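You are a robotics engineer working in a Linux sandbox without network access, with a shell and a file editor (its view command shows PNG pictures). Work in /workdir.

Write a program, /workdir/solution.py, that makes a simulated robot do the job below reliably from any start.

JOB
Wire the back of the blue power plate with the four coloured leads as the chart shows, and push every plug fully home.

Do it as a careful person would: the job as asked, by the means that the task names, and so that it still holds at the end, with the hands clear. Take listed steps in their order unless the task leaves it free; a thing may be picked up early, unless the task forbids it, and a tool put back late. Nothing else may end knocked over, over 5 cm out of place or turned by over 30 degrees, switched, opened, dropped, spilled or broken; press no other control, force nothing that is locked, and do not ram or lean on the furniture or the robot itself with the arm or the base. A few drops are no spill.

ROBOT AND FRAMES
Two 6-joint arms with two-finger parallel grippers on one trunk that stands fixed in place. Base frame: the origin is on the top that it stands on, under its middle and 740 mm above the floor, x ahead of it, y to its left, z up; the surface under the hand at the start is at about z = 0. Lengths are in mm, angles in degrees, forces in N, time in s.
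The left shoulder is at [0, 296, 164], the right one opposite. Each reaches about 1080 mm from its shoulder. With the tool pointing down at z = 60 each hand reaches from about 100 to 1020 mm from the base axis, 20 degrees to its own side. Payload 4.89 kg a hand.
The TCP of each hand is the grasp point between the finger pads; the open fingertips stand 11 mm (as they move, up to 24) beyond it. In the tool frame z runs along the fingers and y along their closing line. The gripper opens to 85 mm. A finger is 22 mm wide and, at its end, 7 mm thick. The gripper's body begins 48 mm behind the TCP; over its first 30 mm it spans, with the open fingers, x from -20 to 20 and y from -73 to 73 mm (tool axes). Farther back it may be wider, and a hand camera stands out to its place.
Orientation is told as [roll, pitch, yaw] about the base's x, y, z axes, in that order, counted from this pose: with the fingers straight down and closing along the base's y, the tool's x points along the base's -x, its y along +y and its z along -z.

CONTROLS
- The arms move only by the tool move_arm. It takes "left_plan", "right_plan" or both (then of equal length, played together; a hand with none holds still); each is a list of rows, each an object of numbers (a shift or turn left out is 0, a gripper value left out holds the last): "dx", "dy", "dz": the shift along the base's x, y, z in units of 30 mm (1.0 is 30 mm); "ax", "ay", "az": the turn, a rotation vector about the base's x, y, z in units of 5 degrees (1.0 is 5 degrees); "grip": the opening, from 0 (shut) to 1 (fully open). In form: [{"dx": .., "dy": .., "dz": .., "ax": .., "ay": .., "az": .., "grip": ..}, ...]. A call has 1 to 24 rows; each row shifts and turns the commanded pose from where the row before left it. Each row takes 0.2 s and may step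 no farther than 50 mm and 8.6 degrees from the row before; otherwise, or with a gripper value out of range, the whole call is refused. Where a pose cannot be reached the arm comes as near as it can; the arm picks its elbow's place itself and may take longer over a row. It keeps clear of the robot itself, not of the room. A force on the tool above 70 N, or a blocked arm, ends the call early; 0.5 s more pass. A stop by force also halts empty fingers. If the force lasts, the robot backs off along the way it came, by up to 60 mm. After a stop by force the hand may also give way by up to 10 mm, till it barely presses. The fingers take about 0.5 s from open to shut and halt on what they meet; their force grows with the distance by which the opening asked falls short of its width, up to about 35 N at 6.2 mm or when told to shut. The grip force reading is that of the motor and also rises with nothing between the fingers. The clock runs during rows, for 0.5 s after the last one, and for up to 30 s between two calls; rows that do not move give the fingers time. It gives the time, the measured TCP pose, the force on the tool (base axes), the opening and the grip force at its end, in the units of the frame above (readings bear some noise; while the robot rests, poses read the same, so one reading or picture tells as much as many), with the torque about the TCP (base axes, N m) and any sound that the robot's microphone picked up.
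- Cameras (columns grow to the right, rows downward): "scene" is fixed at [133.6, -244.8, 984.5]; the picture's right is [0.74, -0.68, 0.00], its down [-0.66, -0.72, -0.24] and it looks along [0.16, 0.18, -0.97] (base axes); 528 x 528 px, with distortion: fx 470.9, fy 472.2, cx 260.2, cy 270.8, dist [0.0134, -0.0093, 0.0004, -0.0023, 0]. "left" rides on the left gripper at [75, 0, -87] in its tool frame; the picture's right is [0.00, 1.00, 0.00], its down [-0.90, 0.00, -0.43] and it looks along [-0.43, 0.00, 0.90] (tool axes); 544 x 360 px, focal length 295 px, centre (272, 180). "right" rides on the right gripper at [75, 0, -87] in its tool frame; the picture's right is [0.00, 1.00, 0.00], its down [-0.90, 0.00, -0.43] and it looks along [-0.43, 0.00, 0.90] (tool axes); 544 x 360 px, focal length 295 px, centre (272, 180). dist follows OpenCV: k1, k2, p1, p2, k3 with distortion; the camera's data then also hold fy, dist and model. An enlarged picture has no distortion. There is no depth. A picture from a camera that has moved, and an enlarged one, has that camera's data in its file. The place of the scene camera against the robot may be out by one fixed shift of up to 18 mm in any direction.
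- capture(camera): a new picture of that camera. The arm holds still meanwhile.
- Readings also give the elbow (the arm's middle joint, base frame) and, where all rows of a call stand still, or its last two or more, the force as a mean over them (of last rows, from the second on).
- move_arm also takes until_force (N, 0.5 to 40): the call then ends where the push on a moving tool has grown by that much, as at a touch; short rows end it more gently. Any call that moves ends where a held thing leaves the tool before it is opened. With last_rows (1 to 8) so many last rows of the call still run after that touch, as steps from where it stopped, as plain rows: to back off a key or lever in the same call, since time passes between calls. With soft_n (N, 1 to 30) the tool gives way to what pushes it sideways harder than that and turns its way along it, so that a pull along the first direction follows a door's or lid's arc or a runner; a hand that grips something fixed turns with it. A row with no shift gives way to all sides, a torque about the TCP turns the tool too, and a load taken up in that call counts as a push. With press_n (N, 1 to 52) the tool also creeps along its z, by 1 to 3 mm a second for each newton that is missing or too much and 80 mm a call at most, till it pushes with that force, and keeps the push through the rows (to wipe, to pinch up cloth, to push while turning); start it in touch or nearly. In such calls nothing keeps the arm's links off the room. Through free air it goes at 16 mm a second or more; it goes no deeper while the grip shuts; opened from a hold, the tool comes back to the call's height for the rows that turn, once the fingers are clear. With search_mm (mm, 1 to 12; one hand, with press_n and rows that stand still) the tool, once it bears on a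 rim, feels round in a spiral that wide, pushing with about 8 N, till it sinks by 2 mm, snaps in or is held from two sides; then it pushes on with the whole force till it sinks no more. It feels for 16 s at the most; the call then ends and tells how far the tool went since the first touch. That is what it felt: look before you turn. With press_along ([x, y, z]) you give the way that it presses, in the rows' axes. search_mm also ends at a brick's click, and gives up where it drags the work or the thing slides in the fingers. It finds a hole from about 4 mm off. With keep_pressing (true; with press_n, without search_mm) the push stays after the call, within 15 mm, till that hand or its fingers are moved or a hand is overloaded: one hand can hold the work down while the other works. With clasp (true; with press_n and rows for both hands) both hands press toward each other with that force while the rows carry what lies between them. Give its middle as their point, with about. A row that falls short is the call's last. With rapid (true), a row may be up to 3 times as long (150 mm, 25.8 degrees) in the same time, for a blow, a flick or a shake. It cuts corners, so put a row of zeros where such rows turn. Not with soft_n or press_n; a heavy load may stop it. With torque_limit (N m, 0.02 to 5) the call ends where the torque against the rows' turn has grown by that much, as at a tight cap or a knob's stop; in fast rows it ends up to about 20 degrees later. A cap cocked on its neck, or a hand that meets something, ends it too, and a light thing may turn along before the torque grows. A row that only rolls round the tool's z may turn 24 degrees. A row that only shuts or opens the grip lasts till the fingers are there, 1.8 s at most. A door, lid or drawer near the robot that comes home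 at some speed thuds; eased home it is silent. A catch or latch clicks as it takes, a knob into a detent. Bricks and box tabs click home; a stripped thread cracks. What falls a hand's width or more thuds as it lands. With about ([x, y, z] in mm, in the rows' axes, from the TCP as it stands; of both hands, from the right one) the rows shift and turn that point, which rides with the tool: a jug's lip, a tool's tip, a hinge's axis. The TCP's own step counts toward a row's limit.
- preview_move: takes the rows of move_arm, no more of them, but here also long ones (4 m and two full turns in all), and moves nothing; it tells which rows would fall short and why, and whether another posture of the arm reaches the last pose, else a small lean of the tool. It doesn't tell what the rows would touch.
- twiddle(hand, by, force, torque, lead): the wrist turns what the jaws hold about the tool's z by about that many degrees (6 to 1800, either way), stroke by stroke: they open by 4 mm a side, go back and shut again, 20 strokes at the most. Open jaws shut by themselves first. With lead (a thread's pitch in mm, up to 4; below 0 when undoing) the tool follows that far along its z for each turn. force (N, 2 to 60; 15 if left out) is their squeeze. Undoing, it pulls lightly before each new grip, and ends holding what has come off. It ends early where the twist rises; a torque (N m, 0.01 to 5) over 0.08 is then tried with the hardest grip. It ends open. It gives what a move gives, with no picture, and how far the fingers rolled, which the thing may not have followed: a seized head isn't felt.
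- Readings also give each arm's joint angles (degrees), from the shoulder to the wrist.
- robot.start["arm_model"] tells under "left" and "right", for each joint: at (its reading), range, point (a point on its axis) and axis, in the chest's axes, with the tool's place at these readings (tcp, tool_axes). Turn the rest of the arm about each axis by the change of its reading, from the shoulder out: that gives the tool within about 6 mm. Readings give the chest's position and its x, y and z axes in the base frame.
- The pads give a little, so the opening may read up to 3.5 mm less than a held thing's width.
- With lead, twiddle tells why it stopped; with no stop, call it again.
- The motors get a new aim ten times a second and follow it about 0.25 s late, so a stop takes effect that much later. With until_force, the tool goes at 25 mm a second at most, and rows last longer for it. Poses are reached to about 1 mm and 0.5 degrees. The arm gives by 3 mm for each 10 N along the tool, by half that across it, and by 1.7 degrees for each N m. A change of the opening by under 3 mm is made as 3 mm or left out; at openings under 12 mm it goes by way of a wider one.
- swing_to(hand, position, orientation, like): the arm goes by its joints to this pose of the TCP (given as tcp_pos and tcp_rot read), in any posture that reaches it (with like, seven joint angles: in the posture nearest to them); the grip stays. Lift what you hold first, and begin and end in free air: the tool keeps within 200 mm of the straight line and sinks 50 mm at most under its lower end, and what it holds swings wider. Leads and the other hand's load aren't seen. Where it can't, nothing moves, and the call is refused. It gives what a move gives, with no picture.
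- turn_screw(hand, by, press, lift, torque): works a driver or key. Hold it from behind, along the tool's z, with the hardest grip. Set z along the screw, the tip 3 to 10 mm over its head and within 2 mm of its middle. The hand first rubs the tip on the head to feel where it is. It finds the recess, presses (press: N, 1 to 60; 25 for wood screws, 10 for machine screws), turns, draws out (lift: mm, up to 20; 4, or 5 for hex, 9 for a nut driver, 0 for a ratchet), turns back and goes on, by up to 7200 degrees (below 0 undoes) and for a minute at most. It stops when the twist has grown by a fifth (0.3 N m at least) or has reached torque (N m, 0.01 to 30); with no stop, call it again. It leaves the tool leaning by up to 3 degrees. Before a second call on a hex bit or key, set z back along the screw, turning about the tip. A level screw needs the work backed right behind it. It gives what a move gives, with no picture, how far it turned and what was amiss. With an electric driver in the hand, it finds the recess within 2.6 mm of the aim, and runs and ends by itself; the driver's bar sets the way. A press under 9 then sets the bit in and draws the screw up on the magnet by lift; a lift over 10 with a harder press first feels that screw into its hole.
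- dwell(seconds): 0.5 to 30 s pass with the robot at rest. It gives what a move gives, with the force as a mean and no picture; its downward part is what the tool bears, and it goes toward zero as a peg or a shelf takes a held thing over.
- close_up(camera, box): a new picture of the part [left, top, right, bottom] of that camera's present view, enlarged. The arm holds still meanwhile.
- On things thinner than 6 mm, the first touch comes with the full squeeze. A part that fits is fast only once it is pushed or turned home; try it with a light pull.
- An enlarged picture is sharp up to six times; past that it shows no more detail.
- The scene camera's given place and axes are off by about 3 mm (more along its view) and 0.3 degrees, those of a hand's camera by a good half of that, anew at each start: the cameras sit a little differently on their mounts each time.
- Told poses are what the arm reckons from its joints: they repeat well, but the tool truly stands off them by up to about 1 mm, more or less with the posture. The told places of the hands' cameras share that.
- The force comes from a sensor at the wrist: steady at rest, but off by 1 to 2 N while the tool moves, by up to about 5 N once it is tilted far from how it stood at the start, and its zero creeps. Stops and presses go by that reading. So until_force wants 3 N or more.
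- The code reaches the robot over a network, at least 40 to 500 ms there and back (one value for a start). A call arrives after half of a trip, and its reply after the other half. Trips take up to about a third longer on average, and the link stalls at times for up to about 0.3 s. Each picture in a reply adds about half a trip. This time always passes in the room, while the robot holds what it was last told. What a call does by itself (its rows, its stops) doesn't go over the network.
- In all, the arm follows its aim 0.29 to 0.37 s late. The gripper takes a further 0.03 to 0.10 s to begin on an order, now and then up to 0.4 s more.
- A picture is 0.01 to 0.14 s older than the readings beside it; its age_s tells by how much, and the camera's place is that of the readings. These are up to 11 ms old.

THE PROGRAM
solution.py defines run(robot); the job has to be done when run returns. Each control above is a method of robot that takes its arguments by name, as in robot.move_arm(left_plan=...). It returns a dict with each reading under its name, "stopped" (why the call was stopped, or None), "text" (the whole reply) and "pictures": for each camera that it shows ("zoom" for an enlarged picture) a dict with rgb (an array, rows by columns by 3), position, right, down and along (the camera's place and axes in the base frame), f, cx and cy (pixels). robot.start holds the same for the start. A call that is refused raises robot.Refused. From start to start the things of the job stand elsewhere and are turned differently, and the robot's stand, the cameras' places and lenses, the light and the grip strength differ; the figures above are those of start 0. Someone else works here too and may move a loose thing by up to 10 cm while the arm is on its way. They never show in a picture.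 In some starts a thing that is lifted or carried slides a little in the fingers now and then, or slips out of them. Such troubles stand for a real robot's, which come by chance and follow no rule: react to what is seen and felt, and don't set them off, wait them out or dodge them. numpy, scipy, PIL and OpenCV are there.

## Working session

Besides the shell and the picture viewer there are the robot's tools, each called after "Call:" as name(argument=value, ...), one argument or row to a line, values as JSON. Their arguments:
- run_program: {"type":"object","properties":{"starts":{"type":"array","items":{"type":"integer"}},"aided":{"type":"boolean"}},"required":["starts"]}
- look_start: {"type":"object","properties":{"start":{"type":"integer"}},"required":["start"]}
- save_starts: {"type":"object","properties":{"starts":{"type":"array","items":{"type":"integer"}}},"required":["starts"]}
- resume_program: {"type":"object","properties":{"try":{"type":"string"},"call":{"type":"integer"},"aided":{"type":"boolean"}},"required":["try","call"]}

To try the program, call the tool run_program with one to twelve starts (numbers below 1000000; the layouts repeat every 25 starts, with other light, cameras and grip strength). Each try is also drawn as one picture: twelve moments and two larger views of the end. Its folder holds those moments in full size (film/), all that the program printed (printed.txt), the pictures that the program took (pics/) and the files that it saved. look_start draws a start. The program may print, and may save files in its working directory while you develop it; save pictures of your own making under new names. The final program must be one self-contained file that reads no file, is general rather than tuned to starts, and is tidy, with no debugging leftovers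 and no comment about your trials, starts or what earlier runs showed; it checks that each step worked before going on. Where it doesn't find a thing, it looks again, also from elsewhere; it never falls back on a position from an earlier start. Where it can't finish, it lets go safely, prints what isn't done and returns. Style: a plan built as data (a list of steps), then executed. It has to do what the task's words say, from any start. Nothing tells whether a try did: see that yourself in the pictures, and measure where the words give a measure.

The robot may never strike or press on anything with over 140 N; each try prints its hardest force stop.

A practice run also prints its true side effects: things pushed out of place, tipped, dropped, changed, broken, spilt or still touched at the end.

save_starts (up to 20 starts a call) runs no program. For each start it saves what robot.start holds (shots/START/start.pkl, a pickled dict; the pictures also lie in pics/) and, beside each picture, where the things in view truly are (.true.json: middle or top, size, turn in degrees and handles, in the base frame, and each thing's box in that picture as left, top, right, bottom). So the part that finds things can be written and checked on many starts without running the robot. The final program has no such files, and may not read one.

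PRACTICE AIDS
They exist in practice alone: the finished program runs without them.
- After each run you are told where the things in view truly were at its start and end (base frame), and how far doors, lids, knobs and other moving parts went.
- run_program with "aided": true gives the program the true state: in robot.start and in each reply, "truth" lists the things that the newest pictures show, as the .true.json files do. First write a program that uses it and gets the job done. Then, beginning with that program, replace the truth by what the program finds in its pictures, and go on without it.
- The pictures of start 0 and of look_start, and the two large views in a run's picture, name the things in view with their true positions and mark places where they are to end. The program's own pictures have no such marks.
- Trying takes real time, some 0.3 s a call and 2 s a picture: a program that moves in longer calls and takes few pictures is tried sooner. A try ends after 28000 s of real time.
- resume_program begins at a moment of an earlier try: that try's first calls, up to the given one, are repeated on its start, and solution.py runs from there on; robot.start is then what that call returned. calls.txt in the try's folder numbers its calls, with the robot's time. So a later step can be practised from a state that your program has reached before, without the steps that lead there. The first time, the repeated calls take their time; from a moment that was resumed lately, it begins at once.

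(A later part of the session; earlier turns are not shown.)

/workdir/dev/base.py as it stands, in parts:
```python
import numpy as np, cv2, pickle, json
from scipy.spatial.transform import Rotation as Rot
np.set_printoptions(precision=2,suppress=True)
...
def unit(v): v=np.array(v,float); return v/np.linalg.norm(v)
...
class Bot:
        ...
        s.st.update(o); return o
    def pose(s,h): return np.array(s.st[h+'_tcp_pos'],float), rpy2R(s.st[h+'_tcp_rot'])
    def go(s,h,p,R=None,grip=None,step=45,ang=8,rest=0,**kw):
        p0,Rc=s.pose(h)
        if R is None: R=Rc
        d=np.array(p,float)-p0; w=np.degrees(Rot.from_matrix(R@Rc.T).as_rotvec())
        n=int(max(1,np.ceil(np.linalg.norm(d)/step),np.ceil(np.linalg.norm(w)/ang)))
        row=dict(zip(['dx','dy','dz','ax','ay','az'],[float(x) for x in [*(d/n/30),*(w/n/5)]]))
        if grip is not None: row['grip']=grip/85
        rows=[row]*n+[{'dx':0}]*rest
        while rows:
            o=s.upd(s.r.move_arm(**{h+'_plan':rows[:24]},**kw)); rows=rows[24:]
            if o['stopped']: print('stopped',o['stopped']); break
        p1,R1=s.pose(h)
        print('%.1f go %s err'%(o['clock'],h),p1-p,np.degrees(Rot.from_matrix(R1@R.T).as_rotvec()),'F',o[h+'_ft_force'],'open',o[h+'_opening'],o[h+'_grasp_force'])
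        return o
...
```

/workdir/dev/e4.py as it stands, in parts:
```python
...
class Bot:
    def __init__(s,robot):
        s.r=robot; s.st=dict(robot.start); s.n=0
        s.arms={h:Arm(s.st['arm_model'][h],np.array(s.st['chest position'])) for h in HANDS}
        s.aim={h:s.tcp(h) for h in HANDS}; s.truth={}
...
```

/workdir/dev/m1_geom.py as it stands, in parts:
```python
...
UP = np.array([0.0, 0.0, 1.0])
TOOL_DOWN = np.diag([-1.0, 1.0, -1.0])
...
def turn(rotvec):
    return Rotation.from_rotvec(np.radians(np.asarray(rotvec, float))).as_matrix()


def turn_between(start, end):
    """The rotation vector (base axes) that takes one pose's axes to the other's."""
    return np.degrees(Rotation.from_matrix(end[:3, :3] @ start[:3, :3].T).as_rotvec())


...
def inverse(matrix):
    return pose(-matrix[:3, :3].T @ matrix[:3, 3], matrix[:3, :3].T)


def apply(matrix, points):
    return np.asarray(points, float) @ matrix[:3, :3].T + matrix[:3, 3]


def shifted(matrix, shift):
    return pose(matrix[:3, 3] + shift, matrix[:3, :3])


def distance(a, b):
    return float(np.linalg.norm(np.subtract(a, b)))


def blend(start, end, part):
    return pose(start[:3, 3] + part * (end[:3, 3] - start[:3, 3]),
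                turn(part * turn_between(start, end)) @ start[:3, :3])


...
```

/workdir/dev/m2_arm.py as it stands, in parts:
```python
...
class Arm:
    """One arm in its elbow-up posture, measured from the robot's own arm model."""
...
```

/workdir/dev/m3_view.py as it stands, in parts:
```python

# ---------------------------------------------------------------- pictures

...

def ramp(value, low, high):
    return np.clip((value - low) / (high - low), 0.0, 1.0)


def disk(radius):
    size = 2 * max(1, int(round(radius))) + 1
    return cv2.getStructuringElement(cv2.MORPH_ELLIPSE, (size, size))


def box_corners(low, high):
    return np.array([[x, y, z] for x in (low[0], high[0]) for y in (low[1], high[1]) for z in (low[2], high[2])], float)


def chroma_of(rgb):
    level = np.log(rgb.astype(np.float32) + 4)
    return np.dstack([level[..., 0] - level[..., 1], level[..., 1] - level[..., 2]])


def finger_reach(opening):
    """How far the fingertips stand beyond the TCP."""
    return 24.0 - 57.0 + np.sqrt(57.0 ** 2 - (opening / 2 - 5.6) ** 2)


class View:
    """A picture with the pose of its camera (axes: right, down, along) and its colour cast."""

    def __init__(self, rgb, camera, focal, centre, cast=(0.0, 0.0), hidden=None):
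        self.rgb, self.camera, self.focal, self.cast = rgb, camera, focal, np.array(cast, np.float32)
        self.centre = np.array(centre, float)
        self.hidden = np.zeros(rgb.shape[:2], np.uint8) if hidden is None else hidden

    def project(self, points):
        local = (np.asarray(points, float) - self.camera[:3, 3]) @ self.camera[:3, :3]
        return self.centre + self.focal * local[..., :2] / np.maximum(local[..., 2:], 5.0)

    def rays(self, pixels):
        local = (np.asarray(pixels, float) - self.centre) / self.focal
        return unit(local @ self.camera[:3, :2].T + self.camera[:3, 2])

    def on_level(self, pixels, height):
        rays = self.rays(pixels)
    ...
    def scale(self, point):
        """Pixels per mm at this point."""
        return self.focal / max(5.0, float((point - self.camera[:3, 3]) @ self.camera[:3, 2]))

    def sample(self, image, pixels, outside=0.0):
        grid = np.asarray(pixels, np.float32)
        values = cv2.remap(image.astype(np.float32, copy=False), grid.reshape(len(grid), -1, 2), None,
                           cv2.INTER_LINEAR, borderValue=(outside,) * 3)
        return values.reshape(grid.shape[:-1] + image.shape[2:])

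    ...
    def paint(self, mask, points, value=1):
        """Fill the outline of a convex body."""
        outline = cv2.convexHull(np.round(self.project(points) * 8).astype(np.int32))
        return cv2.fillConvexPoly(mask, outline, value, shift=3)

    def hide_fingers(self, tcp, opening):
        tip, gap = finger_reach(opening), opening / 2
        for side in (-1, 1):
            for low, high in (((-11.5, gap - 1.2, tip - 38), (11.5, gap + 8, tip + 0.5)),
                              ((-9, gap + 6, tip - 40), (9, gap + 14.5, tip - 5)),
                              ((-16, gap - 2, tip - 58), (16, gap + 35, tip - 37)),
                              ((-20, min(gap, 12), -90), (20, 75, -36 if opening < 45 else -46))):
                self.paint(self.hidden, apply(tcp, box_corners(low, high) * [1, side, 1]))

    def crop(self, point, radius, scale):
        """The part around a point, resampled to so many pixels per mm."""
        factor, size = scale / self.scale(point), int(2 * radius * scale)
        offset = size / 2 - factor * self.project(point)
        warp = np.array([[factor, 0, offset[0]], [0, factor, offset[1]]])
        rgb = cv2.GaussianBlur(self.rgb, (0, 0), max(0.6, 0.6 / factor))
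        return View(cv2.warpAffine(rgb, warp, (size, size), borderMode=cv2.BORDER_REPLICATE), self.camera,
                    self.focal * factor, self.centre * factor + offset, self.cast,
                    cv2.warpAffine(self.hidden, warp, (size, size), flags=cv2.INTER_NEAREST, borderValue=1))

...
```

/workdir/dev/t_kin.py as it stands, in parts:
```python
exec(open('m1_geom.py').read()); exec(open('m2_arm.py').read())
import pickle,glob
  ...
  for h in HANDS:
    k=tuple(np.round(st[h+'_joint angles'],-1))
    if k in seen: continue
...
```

View /workdir/v/a.png

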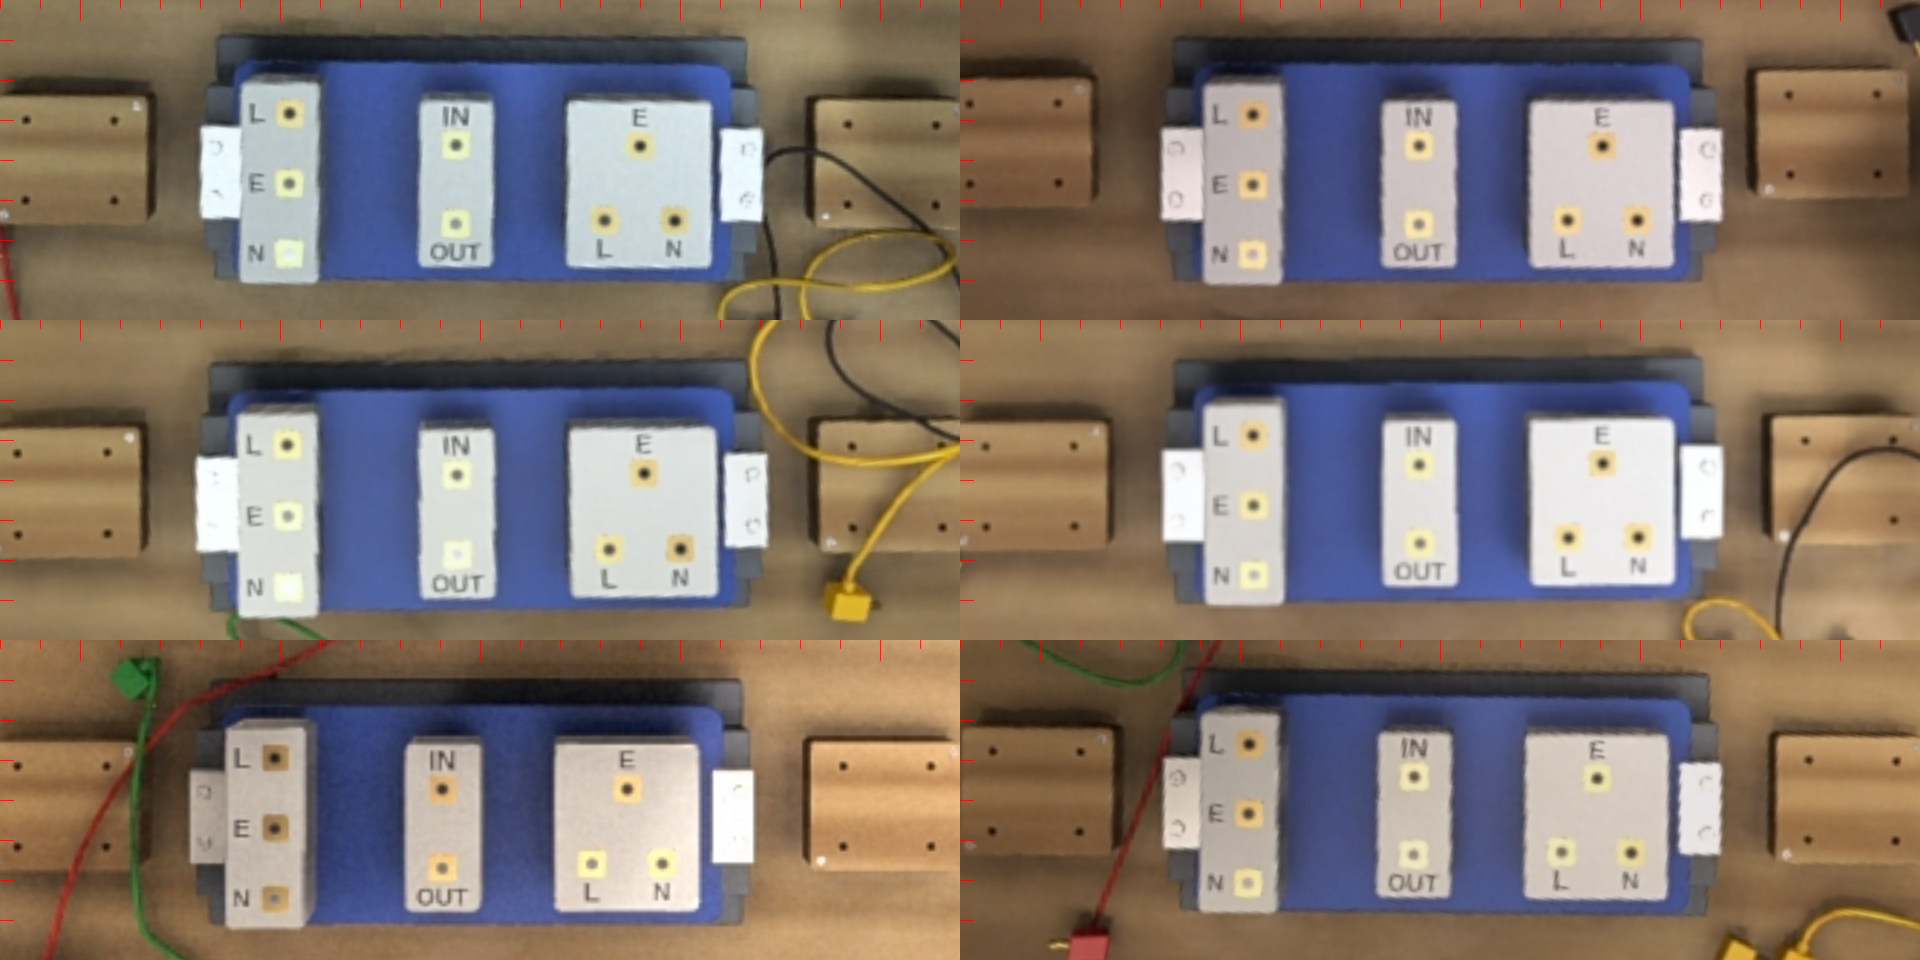

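```bash
cd /workdir/dev; mkdir -p old; mv e*.py base.py old/; 
python3 - <<'E'
s=open('m3_view.py').read()
a=s.index('def finger_reach'); b=s.index('class View')
s=s[:a]+s[b:]
a=s.index('    def hide_fingers'); b=s.index('    def crop')
s=s[:a]+'''    def hide_spheres(self, spheres):
        depths = (spheres[:, :3] - self.camera[:3, 3]) @ self.camera[:3, 2]
        for sphere in spheres[depths > spheres[:, 3] + 10]:
            self.paint(self.hidden, sphere[:3] + 1.12 * sphere[3] * BALL)

    def flatten(self, image, frame, xs, ys, height, outside=0.0):
        """An image of this view as it lies on a level of a frame, indexed by x and y."""
        return self.sample(image, self.project(apply(frame, lattice(xs, ys, [height])[:, :, 0])), outside)

'''+s[b:]
a=s.index('def ramp'); b=s.index('def disk')
s=s[:a]+s[b:]
a=s.index('def box_corners'); b=s.index('def chroma_of')
s=s[:a]+s[b:]
open('m3_view.py','w').write(s)
g=open('m1_geom.py').read().rstrip()+'''


def ramp(value, low, high):
    return np.clip((value - low) / (high - low), 0.0, 1.0)


def angle_between(a, b):
    return float(np.degrees(np.arccos(np.clip(unit(a) @ unit(b), -1, 1))))


def bearing(v):
    return float(np.degrees(np.arctan2(v[1], v[0])))


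def turn_onto(a, b):
    """The shortest rotation that takes one direction to another."""
    return turn(unit(np.cross(a, b) + 1e-9) * angle_between(a, b))


def turned_about(matrix, point, rotation):
    return pose(point - rotation @ point, rotation) @ matrix


def lattice(xs, ys, zs):
    return np.stack(np.meshgrid(xs, ys, zs, indexing="ij"), axis=-1).astype(float)


def box_corners(low, high):
    return lattice(*zip(low, high)).reshape(-1, 3)


def box_skin(low, high, spacing):
    points = lattice(*(np.linspace(a, b, 1 + int(np.ceil(abs(b - a) / spacing))) for a, b in zip(low, high)))
    skin = np.ones(points.shape[:3], bool)
    skin[1:-1, 1:-1, 1:-1] = False
    return points[skin]


def gap_to_segment(points, start, end):
    along = np.clip((points - start) @ (end - start) / max(1e-6, (end - start) @ (end - start)), 0, 1)
    return np.linalg.norm(points - start - np.multiply.outer(along, end - start), axis=-1)


def subdivide(path, shift, angle):
    """The poses after the first one of a path, in steps of at most this shift and angle."""
    steps = []
    for start, end in zip(path, path[1:]):
        count = 1 + int(max(distance(start[:3, 3], end[:3, 3]) / shift, np.linalg.norm(turn_between(start, end)) / angle))
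        steps += [blend(start, end, (k + 1) / count) for k in range(count)]
    return steps


BALL = unit(box_skin((-1, -1, -1), (1, 1, 1), 1))

'''
g=g.replace('from scipy.spatial.transform','from scipy.spatial import cKDTree\nfrom scipy.spatial.distance import cdist\nfrom scipy.spatial.transform')
open('m1_geom.py','w').write(g)
E
cat > m5_hand.py <<'E'


# ---------------------------------------------------------------- hands

OPEN = 85.0


class Setback(Exception):
    """A step did not work out."""


def finger_reach(opening):
    """How far the fingertips stand beyond the TCP."""
    return 24.0 - 57.0 + np.sqrt(57.0 ** 2 - (opening / 2 - 5.6) ** 2)


def finger_boxes(opening):
    """Boxes around the finger on the tool's +y side, from the pad back to the palm."""
    tip, gap = finger_reach(opening), opening / 2
    return np.array([[(-11, gap, tip - 38), (11, gap + 7.3, tip)],
                     [(-8, gap + 6, tip - 40), (8, gap + 13.5, tip - 6)],
                     [(-14, gap - 2, tip - 50), (14, gap + 26, tip - 37)],
                     [(-15, gap - 2, tip - 64), (15, gap + 38, tip - 47)],
                     [(-19, min(gap, 12), -90), (19, 62, -39 if opening < 45 else -46)],
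                     [(-19, min(gap, 12), -90), (19, 74, -52)]])


@functools.cache
def hand_skin(opening):
    """Points on the hand's surface in the tool frame, with room to spare that grows away from the fingertips."""
    finger = np.vstack([box_skin(low - spare, high + spare, 8)
                        for (low, high), spare in zip(finger_boxes(opening), (0.8, 1.2, 3, 3, 4, 4))])
    return np.vstack([finger, finger * [1, -1, 1], box_skin((-62, -21, -133), (-30, 21, -75), 10),
                      box_skin((-40, -40, -130), (40, 40, -75), 12), box_skin((35, -25, -130), (104, 25, -77), 10)])


class Hand:
    """One arm with its gripper and camera. All hands share one dict of the latest readings."""

    def __init__(self, robot, name, readings):
        self.robot, self.name, self.readings = robot, name, readings
        self.arm = Arm(readings["arm_model"][name], np.array(readings["chest position"]))
        self.aim = self.tcp
        self.lens = readings["pictures"][name]
        self.mount = inverse(self.tcp) @ camera_of(self.lens)
        self.trim, self.cast, self.plate = np.eye(4), np.zeros(2), None

    @property
    def tcp(self):
        axes = Rotation.from_euler("xyz", self.readings[self.name + "_tcp_rot"], degrees=True).as_matrix()
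        return pose(self.readings[self.name + "_tcp_pos"], axes @ TOOL_DOWN)

    @property
    def joints(self):
        return np.delete(self.readings[self.name + "_joint angles"], 2)

    @property
    def opening(self):
        return self.readings[self.name + "_opening"]

    def rows(self, poses):
        return [dict(zip(("dx", "dy", "dz", "ax", "ay", "az"),
                         map(float, np.concatenate([(end[:3, 3] - start[:3, 3]) / 30, turn_between(start, end) / 5]))))
                for start, end in zip([self.aim] + poses, poses)]

    def send(self, rows, **options):
        reply = self.robot.move_arm(**{self.name + "_plan": rows}, **options)
        self.readings.update(reply)
        trace_move(self, rows, options, reply)  #D
        return reply

    def follow(self, path, pace=1.0, opening=None, **options):
        """Move through the poses of a path. Returns whether the hand got to its end."""
        steps = subdivide([self.aim] + path, 47 * pace, 8.2 * pace) + [path[-1]]
        if pace > 1:
            options["rapid"] = True
        for first in range(0, len(steps), 24):
            poses = steps[first:first + 24]
            rows = self.rows(poses)
            if opening is not None:
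                rows[0]["grip"] = opening / OPEN
            stopped = self.send(rows, **options)["stopped"]
            if stopped or distance(self.tcp[:3, 3], poses[-1][:3, 3]) > 6 * max(pace, 1):
                self.aim = self.tcp
                return False
            self.aim = poses[-1]
        return True

    def creep(self, target, force):
        """Move gently and exactly to a pose close by, unless the push on the tool grows by this force."""
        for _ in range(2):
            if not self.follow([target @ inverse(self.tcp) @ self.aim], 0.2, until_force=force):
                return False
            if distance(apply(self.tcp, 30 * UP), apply(target, 30 * UP)) < 0.6:
                break
        return True

    def can_reach(self, path):
        """Ask the robot itself whether the arm can go along a path."""
        picks = np.unique(np.linspace(len(path) - 1, 0, 24).round().astype(int))
        try:
            reply = self.robot.preview_move(**{self.name + "_plan": self.rows([path[k] for k in picks])})
        except self.robot.Refused:
            return False
        note("preview", {k: v for k, v in reply.items() if k not in ("pictures", "truth")})  #D
        return not any("fall short" in key for key in reply)

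    def grip(self, opening):
        self.send([{"grip": opening / OPEN}])
        return self.opening

    def picture(self, point=None, width=None):
        """A view from the hand's camera, enlarged to so many mm around a point if one is given."""
        if point is None:
            shot = self.robot.capture(camera=self.name)["pictures"][self.name]
        else:
            whole = View(self.lens["rgb"], self.tcp @ self.mount @ self.trim, self.lens["f"], (self.lens["cx"], self.lens["cy"]))
            size = np.array(whole.hidden.shape[::-1], float)
            half = size / 2 * np.clip(width * whole.scale(point) / size[1], 1 / 6, 1)
            middle = np.clip(whole.project(point), half, size - half)
            box = [float(edge) for edge in (*(middle - half), *(middle + half))]
            shot = self.robot.close_up(camera=self.name, box=box)["pictures"]["zoom"]
        view = View(shot["rgb"], camera_of(shot) @ self.trim, shot["f"], (shot["cx"] - 0.5, shot["cy"] - 0.5), self.cast)
        for (low, high), side in itertools.product(finger_boxes(self.opening), (-1, 1)):
            view.paint(view.hidden, apply(self.tcp, box_corners(low - 0.7, high + 0.7) * [1, side, 1]))
        trace_view(self, view, shot)  #D
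        return view


# ---------------------------------------------------------------- keeping clear

TALL, LOW = 275.0, 85.0         # heights allowed for standing sheets and for other things on the bench
SIDE_LIMIT = 670.0              # the arms stay to the right of this y
TRUNK = np.array([(0, 0, 20, 52), (0, 0, 60, 52), (35, 0, 100, 38), (-60, 0, 100, 45)]
                 + [(14 - 0.21 * z, 0, z, 30) for z in range(120, 1000, 40)], float)


def arm_spheres(arm, joints):
    """Spheres (x, y, z, radius) around an arm: its shoulder, its long links, its wrist and its hand."""
    tcp, (base, shoulder, elbow, forearm, wrist, knuckle, centre) = arm.links(joints)
    inward, link = unit(shoulder - base), unit(centre - knuckle)

    def tube(start, end, radius, count):
        return np.column_stack([start + np.outer(np.arange(count) / (count - 1), end - start), np.full(count, radius)])

    hand = np.array([(0, 0, 5, 25), (0, 35, -55, 38), (0, -35, -55, 38), (-10, 0, -105, 48), (79, 0, -100, 30)], float)
    hand[:, :3] = apply(tcp, hand[:, :3])
    return (np.vstack([tube(base - 130 * UP, base + 10 * UP, 68, 4), tube(base + 50 * inward, shoulder + 10 * inward, 64, 3)]),
            np.vstack([tube(shoulder, elbow, 52, 10)[2:], tube(elbow + 10 * inward, forearm, 62, 4), tube(forearm, wrist, 42, 10)[:-2]]),
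            np.vstack([tube(forearm, wrist, 42, 10)[-2:], tube(wrist - 15 * inward, knuckle, 43, 5),
                       tube(knuckle - 15 * link, centre, 43, 4), tube(centre - 15 * tcp[:3, 2], centre + 100 * tcp[:3, 2], 43, 4)]),
            hand)


class Room:
    """The heights of the things on the bench, and the ways around them for the hand at work."""

    CELL, CORNER = 2.0, np.array([-400.0, -1300.0])

    def __init__(self, hands):
        self.hands = hands
        self.cells = lattice(self.CORNER[0] + self.CELL * np.arange(750), self.CORNER[1] + self.CELL * np.arange(1100), [0])[:, :, 0]
        self.ground = np.where(self.cells[..., 0] > 380, TALL, LOW)
        self.rests = {hand: pose([450, -540 * hand.arm.side, 420], TOOL_DOWN) for hand in hands}
        self.rests[hands[1]] = pose([330, -760, 420], turn(-30 * UP) @ TOOL_DOWN)
        self.others = {hand: np.vstack([TRUNK, *arm_spheres(other.arm, other.arm.joints(self.rests[other]))])
                       for hand, other in zip(hands, hands[::-1])}

    def height(self, points):
        index = np.rint((np.asarray(points)[..., :2] - self.CORNER) / self.CELL).astype(int)
        index = np.clip(index, 0, np.array(self.ground.shape) - 1)
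        return self.ground[index[..., 0], index[..., 1]]

    def add_box(self, frame, low, high):
        corners = apply(frame, box_corners(low, high))
        outline = cv2.convexHull(np.rint(8 * (corners[:, 1::-1] - self.CORNER[::-1]) / self.CELL).astype(np.int32))
        inside = cv2.fillConvexPoly(np.zeros(self.ground.shape, np.uint8), outline, 1, shift=3) > 0
        self.ground[inside] = np.maximum(self.ground[inside], corners[:, 2].max())

    def posture(self, hand, tcp, opening):
        """The joint angles for a pose, or None if the arm cannot stand there clear of everything."""
        joints = hand.arm.joints(tcp)
        if joints is None or np.any(joints < hand.arm.limits[:, 0] + 6) or np.any(joints > hand.arm.limits[:, 1] - 6):
            return None
        if not 22 < joints[2] < 155 or abs(joints[4] - 90) > 68:
            return None
        skin = apply(tcp, hand_skin(round(opening)))
        if np.any(skin[:, 2] < self.height(skin)):
            return None
        shoulder, links, wrist, palm = arm_spheres(hand.arm, joints)
        moving = np.vstack([links, wrist])
        skin = (moving[:, None, :3] + (moving[:, None, 3:] + 14) * BALL).reshape(-1, 3)
        if np.any(skin[:, 2] < self.height(skin)) or max(skin[:, 1].max(), palm[:, 1].max() + 40) > SIDE_LIMIT:
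            return None
        for mine, theirs, spare in ((np.vstack([moving, palm]), self.others[hand], 18), (palm, np.vstack([shoulder, links]), 10),
                                    (wrist, np.vstack([shoulder, links[:8]]), 10)):
            if np.any(cdist(mine[:, :3], theirs[:, :3]) < mine[:, 3:] + theirs[:, 3] + spare):
                return None
        return joints

    def passable(self, hand, path, opening):
        last = hand.arm.joints(path[0])
        for step in subdivide(path, 22, 7):
            joints = self.posture(hand, step, opening)
            if joints is None or (last is not None and np.abs(joints - last).max() > 40):
                return False
            last = joints
        return True

    def in_sight(self, hand, joints, eye, point):
        spheres = np.vstack([self.others[hand], *arm_spheres(hand.arm, joints)[:2]])
        line = point + np.outer(np.linspace(0.15, 1, 30), eye - point)
        return bool(np.all(gap_to_segment(spheres[:, :3], eye, point) > spheres[:, 3] + 18) and np.all(line[:, 2] > self.height(line)))

    def route(self, hand, start, end, opening):
        """A clear path between two poses, as direct as may be; None if there is none."""
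        def raised(tcp, level, upright):
            if upright:
                tcp = turned_about(tcp, tcp[:3, 3], turn_onto(tcp[:3, 2], -UP))
            return shifted(tcp, UP * max(0, level - tcp[2, 3]))

        for level, upright in ((150, False), (150, True), (260, False), (260, True), (360, False), (360, True)):
            rise = [start, raised(start, min(level, 150) if upright else level, False), raised(start, level, upright)]
            sink = [raised(end, level, upright), raised(end, min(level, 150) if upright else level, False), end]
            swing = joint_path(hand.arm, rise[-1], sink[0])
            if swing and self.passable(hand, rise + swing + sink, opening):
                return without_repeats(rise + swing + sink)
        return None


def joint_path(arm, start, end):
    """Poses from one pose to another with the joints turning evenly; empty if one is out of reach."""
    first, last = arm.joints(start), arm.joints(end)
    if first is None or last is None:
        return []
    count = 1 + int(np.abs(last - first).max() / 14)
    return [arm.links(first + (last - first) * (k + 1) / count)[0] for k in range(count)]


def without_repeats(path):
    return [end for start, end in zip(path, path[1:]) if not np.allclose(start, end, atol=1e-3)] or path[-1:]
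E
cat >> m3_view.py <<'E'


def camera_of(shot):
    axes = Rotation.from_matrix(np.column_stack([shot["right"], shot["down"], shot["along"]])).as_matrix()
    return pose(shot["position"], axes)
E
sed -i '1s/^/import functools\nimport itertools\n\n/' m1_geom.py
python3 - <<'E'
import pickle
st=pickle.load(open('/workdir/shots/0/start.pkl','rb')); print({k:(v if k!='rgb' else v.shape) for k,v in st['pictures']['left'].items()}); print({k:(v if k!='rgb' else v.shape) for k,v in st['pictures']['scene'].items()}); print(st.keys()); print(st['arm_model']['left']['axis'][0],st['arm_model']['right']['axis'][0])
import numpy as np
for n in range(25):
    st=pickle.load(open(f'/workdir/shots/{n}/start.pkl','rb')); print(n,st['left_tcp_pos'],st['left_tcp_rot'],st['right_tcp_pos'],st['pictures']['left']['rgb'].shape,st['pictures']['left']['f'],st['pictures']['right']['f'],np.round(np.array(st['pictures']['left']['position'])-st['left_tcp_pos'],1),st['pictures']['scene']['position'])
E
cat ../runs/007_start17/printed.txt
```

```text
{'position': array([485.9,  32. , 444.6]), 'right': array([-0.0022,  1.    , -0.0021]), 'down': array([0.902 , 0.0029, 0.4319]), 'along': array([ 0.4319, -0.001 , -0.902 ]), 'f': 295.1, 'cx': 272.0, 'cy': 180.0, 'age_s': 0.019, 'rgb': (360, 544, 3)}
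{'position': array([ 133.6, -244.8,  984.5]), 'right': array([ 0.7367, -0.6762,  0.    ]), 'down': array([-0.6566, -0.7154, -0.2391]), 'along': array([ 0.1616,  0.1761, -0.971 ]), 'f': 470.9, 'cx': 260.2, 'cy': 270.8, 'fy': 472.2, 'dist': array([ 0.0134, -0.0093,  0.0004, -0.0023,  0.    ]), 'model': 'radial', 'age_s': 0.023, 'rgb': (528, 528, 3)}
dict_keys(['stopped', 'text', 'clock', 'left_tcp_pos', 'left_tcp_rot', 'left_ft_force', 'left_ft_torque', 'left_opening', 'left_grasp_force', 'left_joint angles', 'left_elbow', 'right_tcp_pos', 'right_tcp_rot', 'right_ft_force', 'right_ft_torque', 'right_opening', 'right_grasp_force', 'right_joint angles', 'right_elbow', 'chest position', 'chest axes', 'pictures', 'arm_model'])
[0.0, 0.0, -1.0] [0.0, 0.0, 1.0]
0 [560.5, 32.0, 357.4] [-0.1, -0.1, 0.1] [385.2, -464.0, 253.2] (360, 544, 3) 295.1 295.1 [-74.6   0.   87.2] [ 133.6 -244.8  984.5]
1 [578.5, 267.2, 291.8] [0.0, 0.0, 0.0] [500.4, -253.2, 255.3] (360, 544, 3) 295.1 295.1 [-74.7   0.2  87.1] [ -38.7 -331.  1290.4]
2 [384.8, -53.1, 321.0] [0.0, 0.0, 0.0] [496.7, -481.8, 327.4] (360, 544, 3) 295.1 295.1 [-74.5   0.2  87.2] [  -60.5 -1042.7   892.2]
3 [557.0, 65.8, 259.5] [0.0, 0.1, 0.0] [560.3, -559.7, 300.1] (360, 544, 3) 295.1 295.1 [-74.4   0.1  87.3] [105.1 703.1 399.9]
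4 [558.4, 51.2, 293.4] [0.0, 0.0, 0.0] [585.2, -371.0, 266.2] (360, 544, 3) 295.1 295.1 [-74.5   0.   87.3] [ 221.3 -797.4  662.2]
5 [558.4, 53.2, 275.1] [0.0, 0.0, -0.1] [526.5, -367.2, 278.9] (360, 544, 3) 295.1 295.1 [-74.4   0.   87.1] [   -4.4 -1034.2   880.9]
6 [548.3, 120.4, 291.1] [0.0, 0.0, 0.1] [494.2, -474.8, 306.9] (360, 544, 3) 295.1 295.1 [-74.4  -0.4  87.2] [ -138.3 -1051.8   836.8]
7 [548.7, 118.2, 277.3] [-0.1, 0.0, 0.0] [591.2, -443.9, 269.2] (360, 544, 3) 295.1 295.1 [-74.6   0.2  87.3] [   59.3 -1182.6   823.9]
8 [611.2, 135.5, 261.4] [0.0, -0.1, 0.0] [493.5, -414.6, 276.6] (360, 544, 3) 295.1 295.1 [-74.7   0.1  87.2] [ -40.  -689.2  715.8]
9 [554.5, 83.9, 358.4] [-0.1, -0.1, -0.1] [523.6, -369.2, 283.9] (360, 544, 3) 295.1 295.1 [-74.4   0.3  86.9] [264.1 606.5 594.2]
10 [387.3, -27.6, 334.4] [0.0, 0.0, 0.1] [351.7, -891.8, 337.0] (360, 544, 3) 295.1 295.1 [-74.2   0.1  87.2] [ -268.8 -1201.8   384.4]
11 [546.4, 124.2, 340.0] [0.0, 0.0, -0.1] [466.1, -384.0, 268.0] (360, 544, 3) 295.1 295.1 [-74.4   0.4  87.3] [ 53.1 125.3 955.8]
12 [548.1, 120.1, 332.8] [0.0, 0.0, 0.0] [543.4, -471.1, 318.5] (360, 544, 3) 295.1 295.1 [-74.5  -0.2  87.1] [139.7 372.3 911.7]
13 [598.6, -20.1, 278.4] [0.0, 0.0, 0.0] [588.6, -464.9, 348.6] (360, 544, 3) 295.1 295.1 [-74.2   0.2  86.8] [  38.8  -75.2 1047.7]
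14 [558.4, 50.1, 316.7] [0.0, 0.0, -0.1] [514.4, -504.5, 321.7] (360, 544, 3) 295.1 295.1 [-74.3   0.1  87.1] [150.9 668.4 617.8]
15 [560.9, 12.4, 307.6] [0.1, 0.0, 0.0] [192.9, -785.1, 322.7] (360, 544, 3) 295.1 295.1 [-74.4  -0.1  87.3] [ 27.7 561.7 428.1]
16 [541.1, 145.7, 305.2] [0.0, 0.0, -0.1] [544.3, -423.5, 283.1] (360, 544, 3) 295.1 295.1 [-74.7   0.1  87.2] [  4.9 120.3 990.1]
17 [472.1, -44.3, 290.5] [0.0, 0.0, -0.1] [349.3, -904.9, 300.1] (360, 544, 3) 295.1 295.1 [-74.4   0.1  87. ] [ -271.4 -1587.    520.6]
18 [620.8, 57.2, 271.6] [0.0, 0.0, 0.0] [528.9, -424.5, 337.6] (360, 544, 3) 295.1 295.1 [-74.8   0.1  86.9] [ -52.2   27.5 1324. ]
19 [528.3, 188.7, 256.5] [0.0, 0.0, 0.1] [660.1, -339.5, 272.3] (360, 544, 3) 295.1 295.1 [-74.4   0.1  87.1] [  28.1  -42.5 1035.6]
20 [613.7, 204.1, 318.1] [0.0, -0.1, -0.1] [558.3, -235.2, 347.9] (360, 544, 3) 295.1 295.1 [-74.6   0.1  87.1] [ 124.6 -701.5  581.4]
21 [383.6, -65.9, 324.9] [-0.1, -0.1, 0.0] [165.5, -805.7, 333.1] (360, 544, 3) 295.1 295.1 [-74.7   0.2  87. ] [203.7 524.  515.9]
22 [598.2, 152.7, 320.1] [0.0, -0.1, 0.0] [483.9, -355.3, 334.4] (360, 544, 3) 295.1 295.1 [-74.9   0.2  87. ] [  77.2 -741.4  660.8]
23 [472.9, -33.1, 266.1] [0.0, 0.0, 0.0] [469.9, -506.7, 261.4] (360, 544, 3) 295.1 295.1 [-74.4   0.2  87. ] [ 20.4 490.6 605.2]
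24 [388.8, 4.3, 359.7] [0.0, -0.1, 0.0] [522.3, -444.6, 258.3] (360, 544, 3) 295.1 295.1 [-74.4   0.2  87.1] [-82.8 224.  791.3]
dict_keys(['stopped', 'text', 'right hand would fall short', 'pictures']) right hand would fall short: row 1 (row 1: the arm would meet the robot's body; short by 79.0 mm and 0.0 degrees; no clear posture reaches the last pose from here)
```

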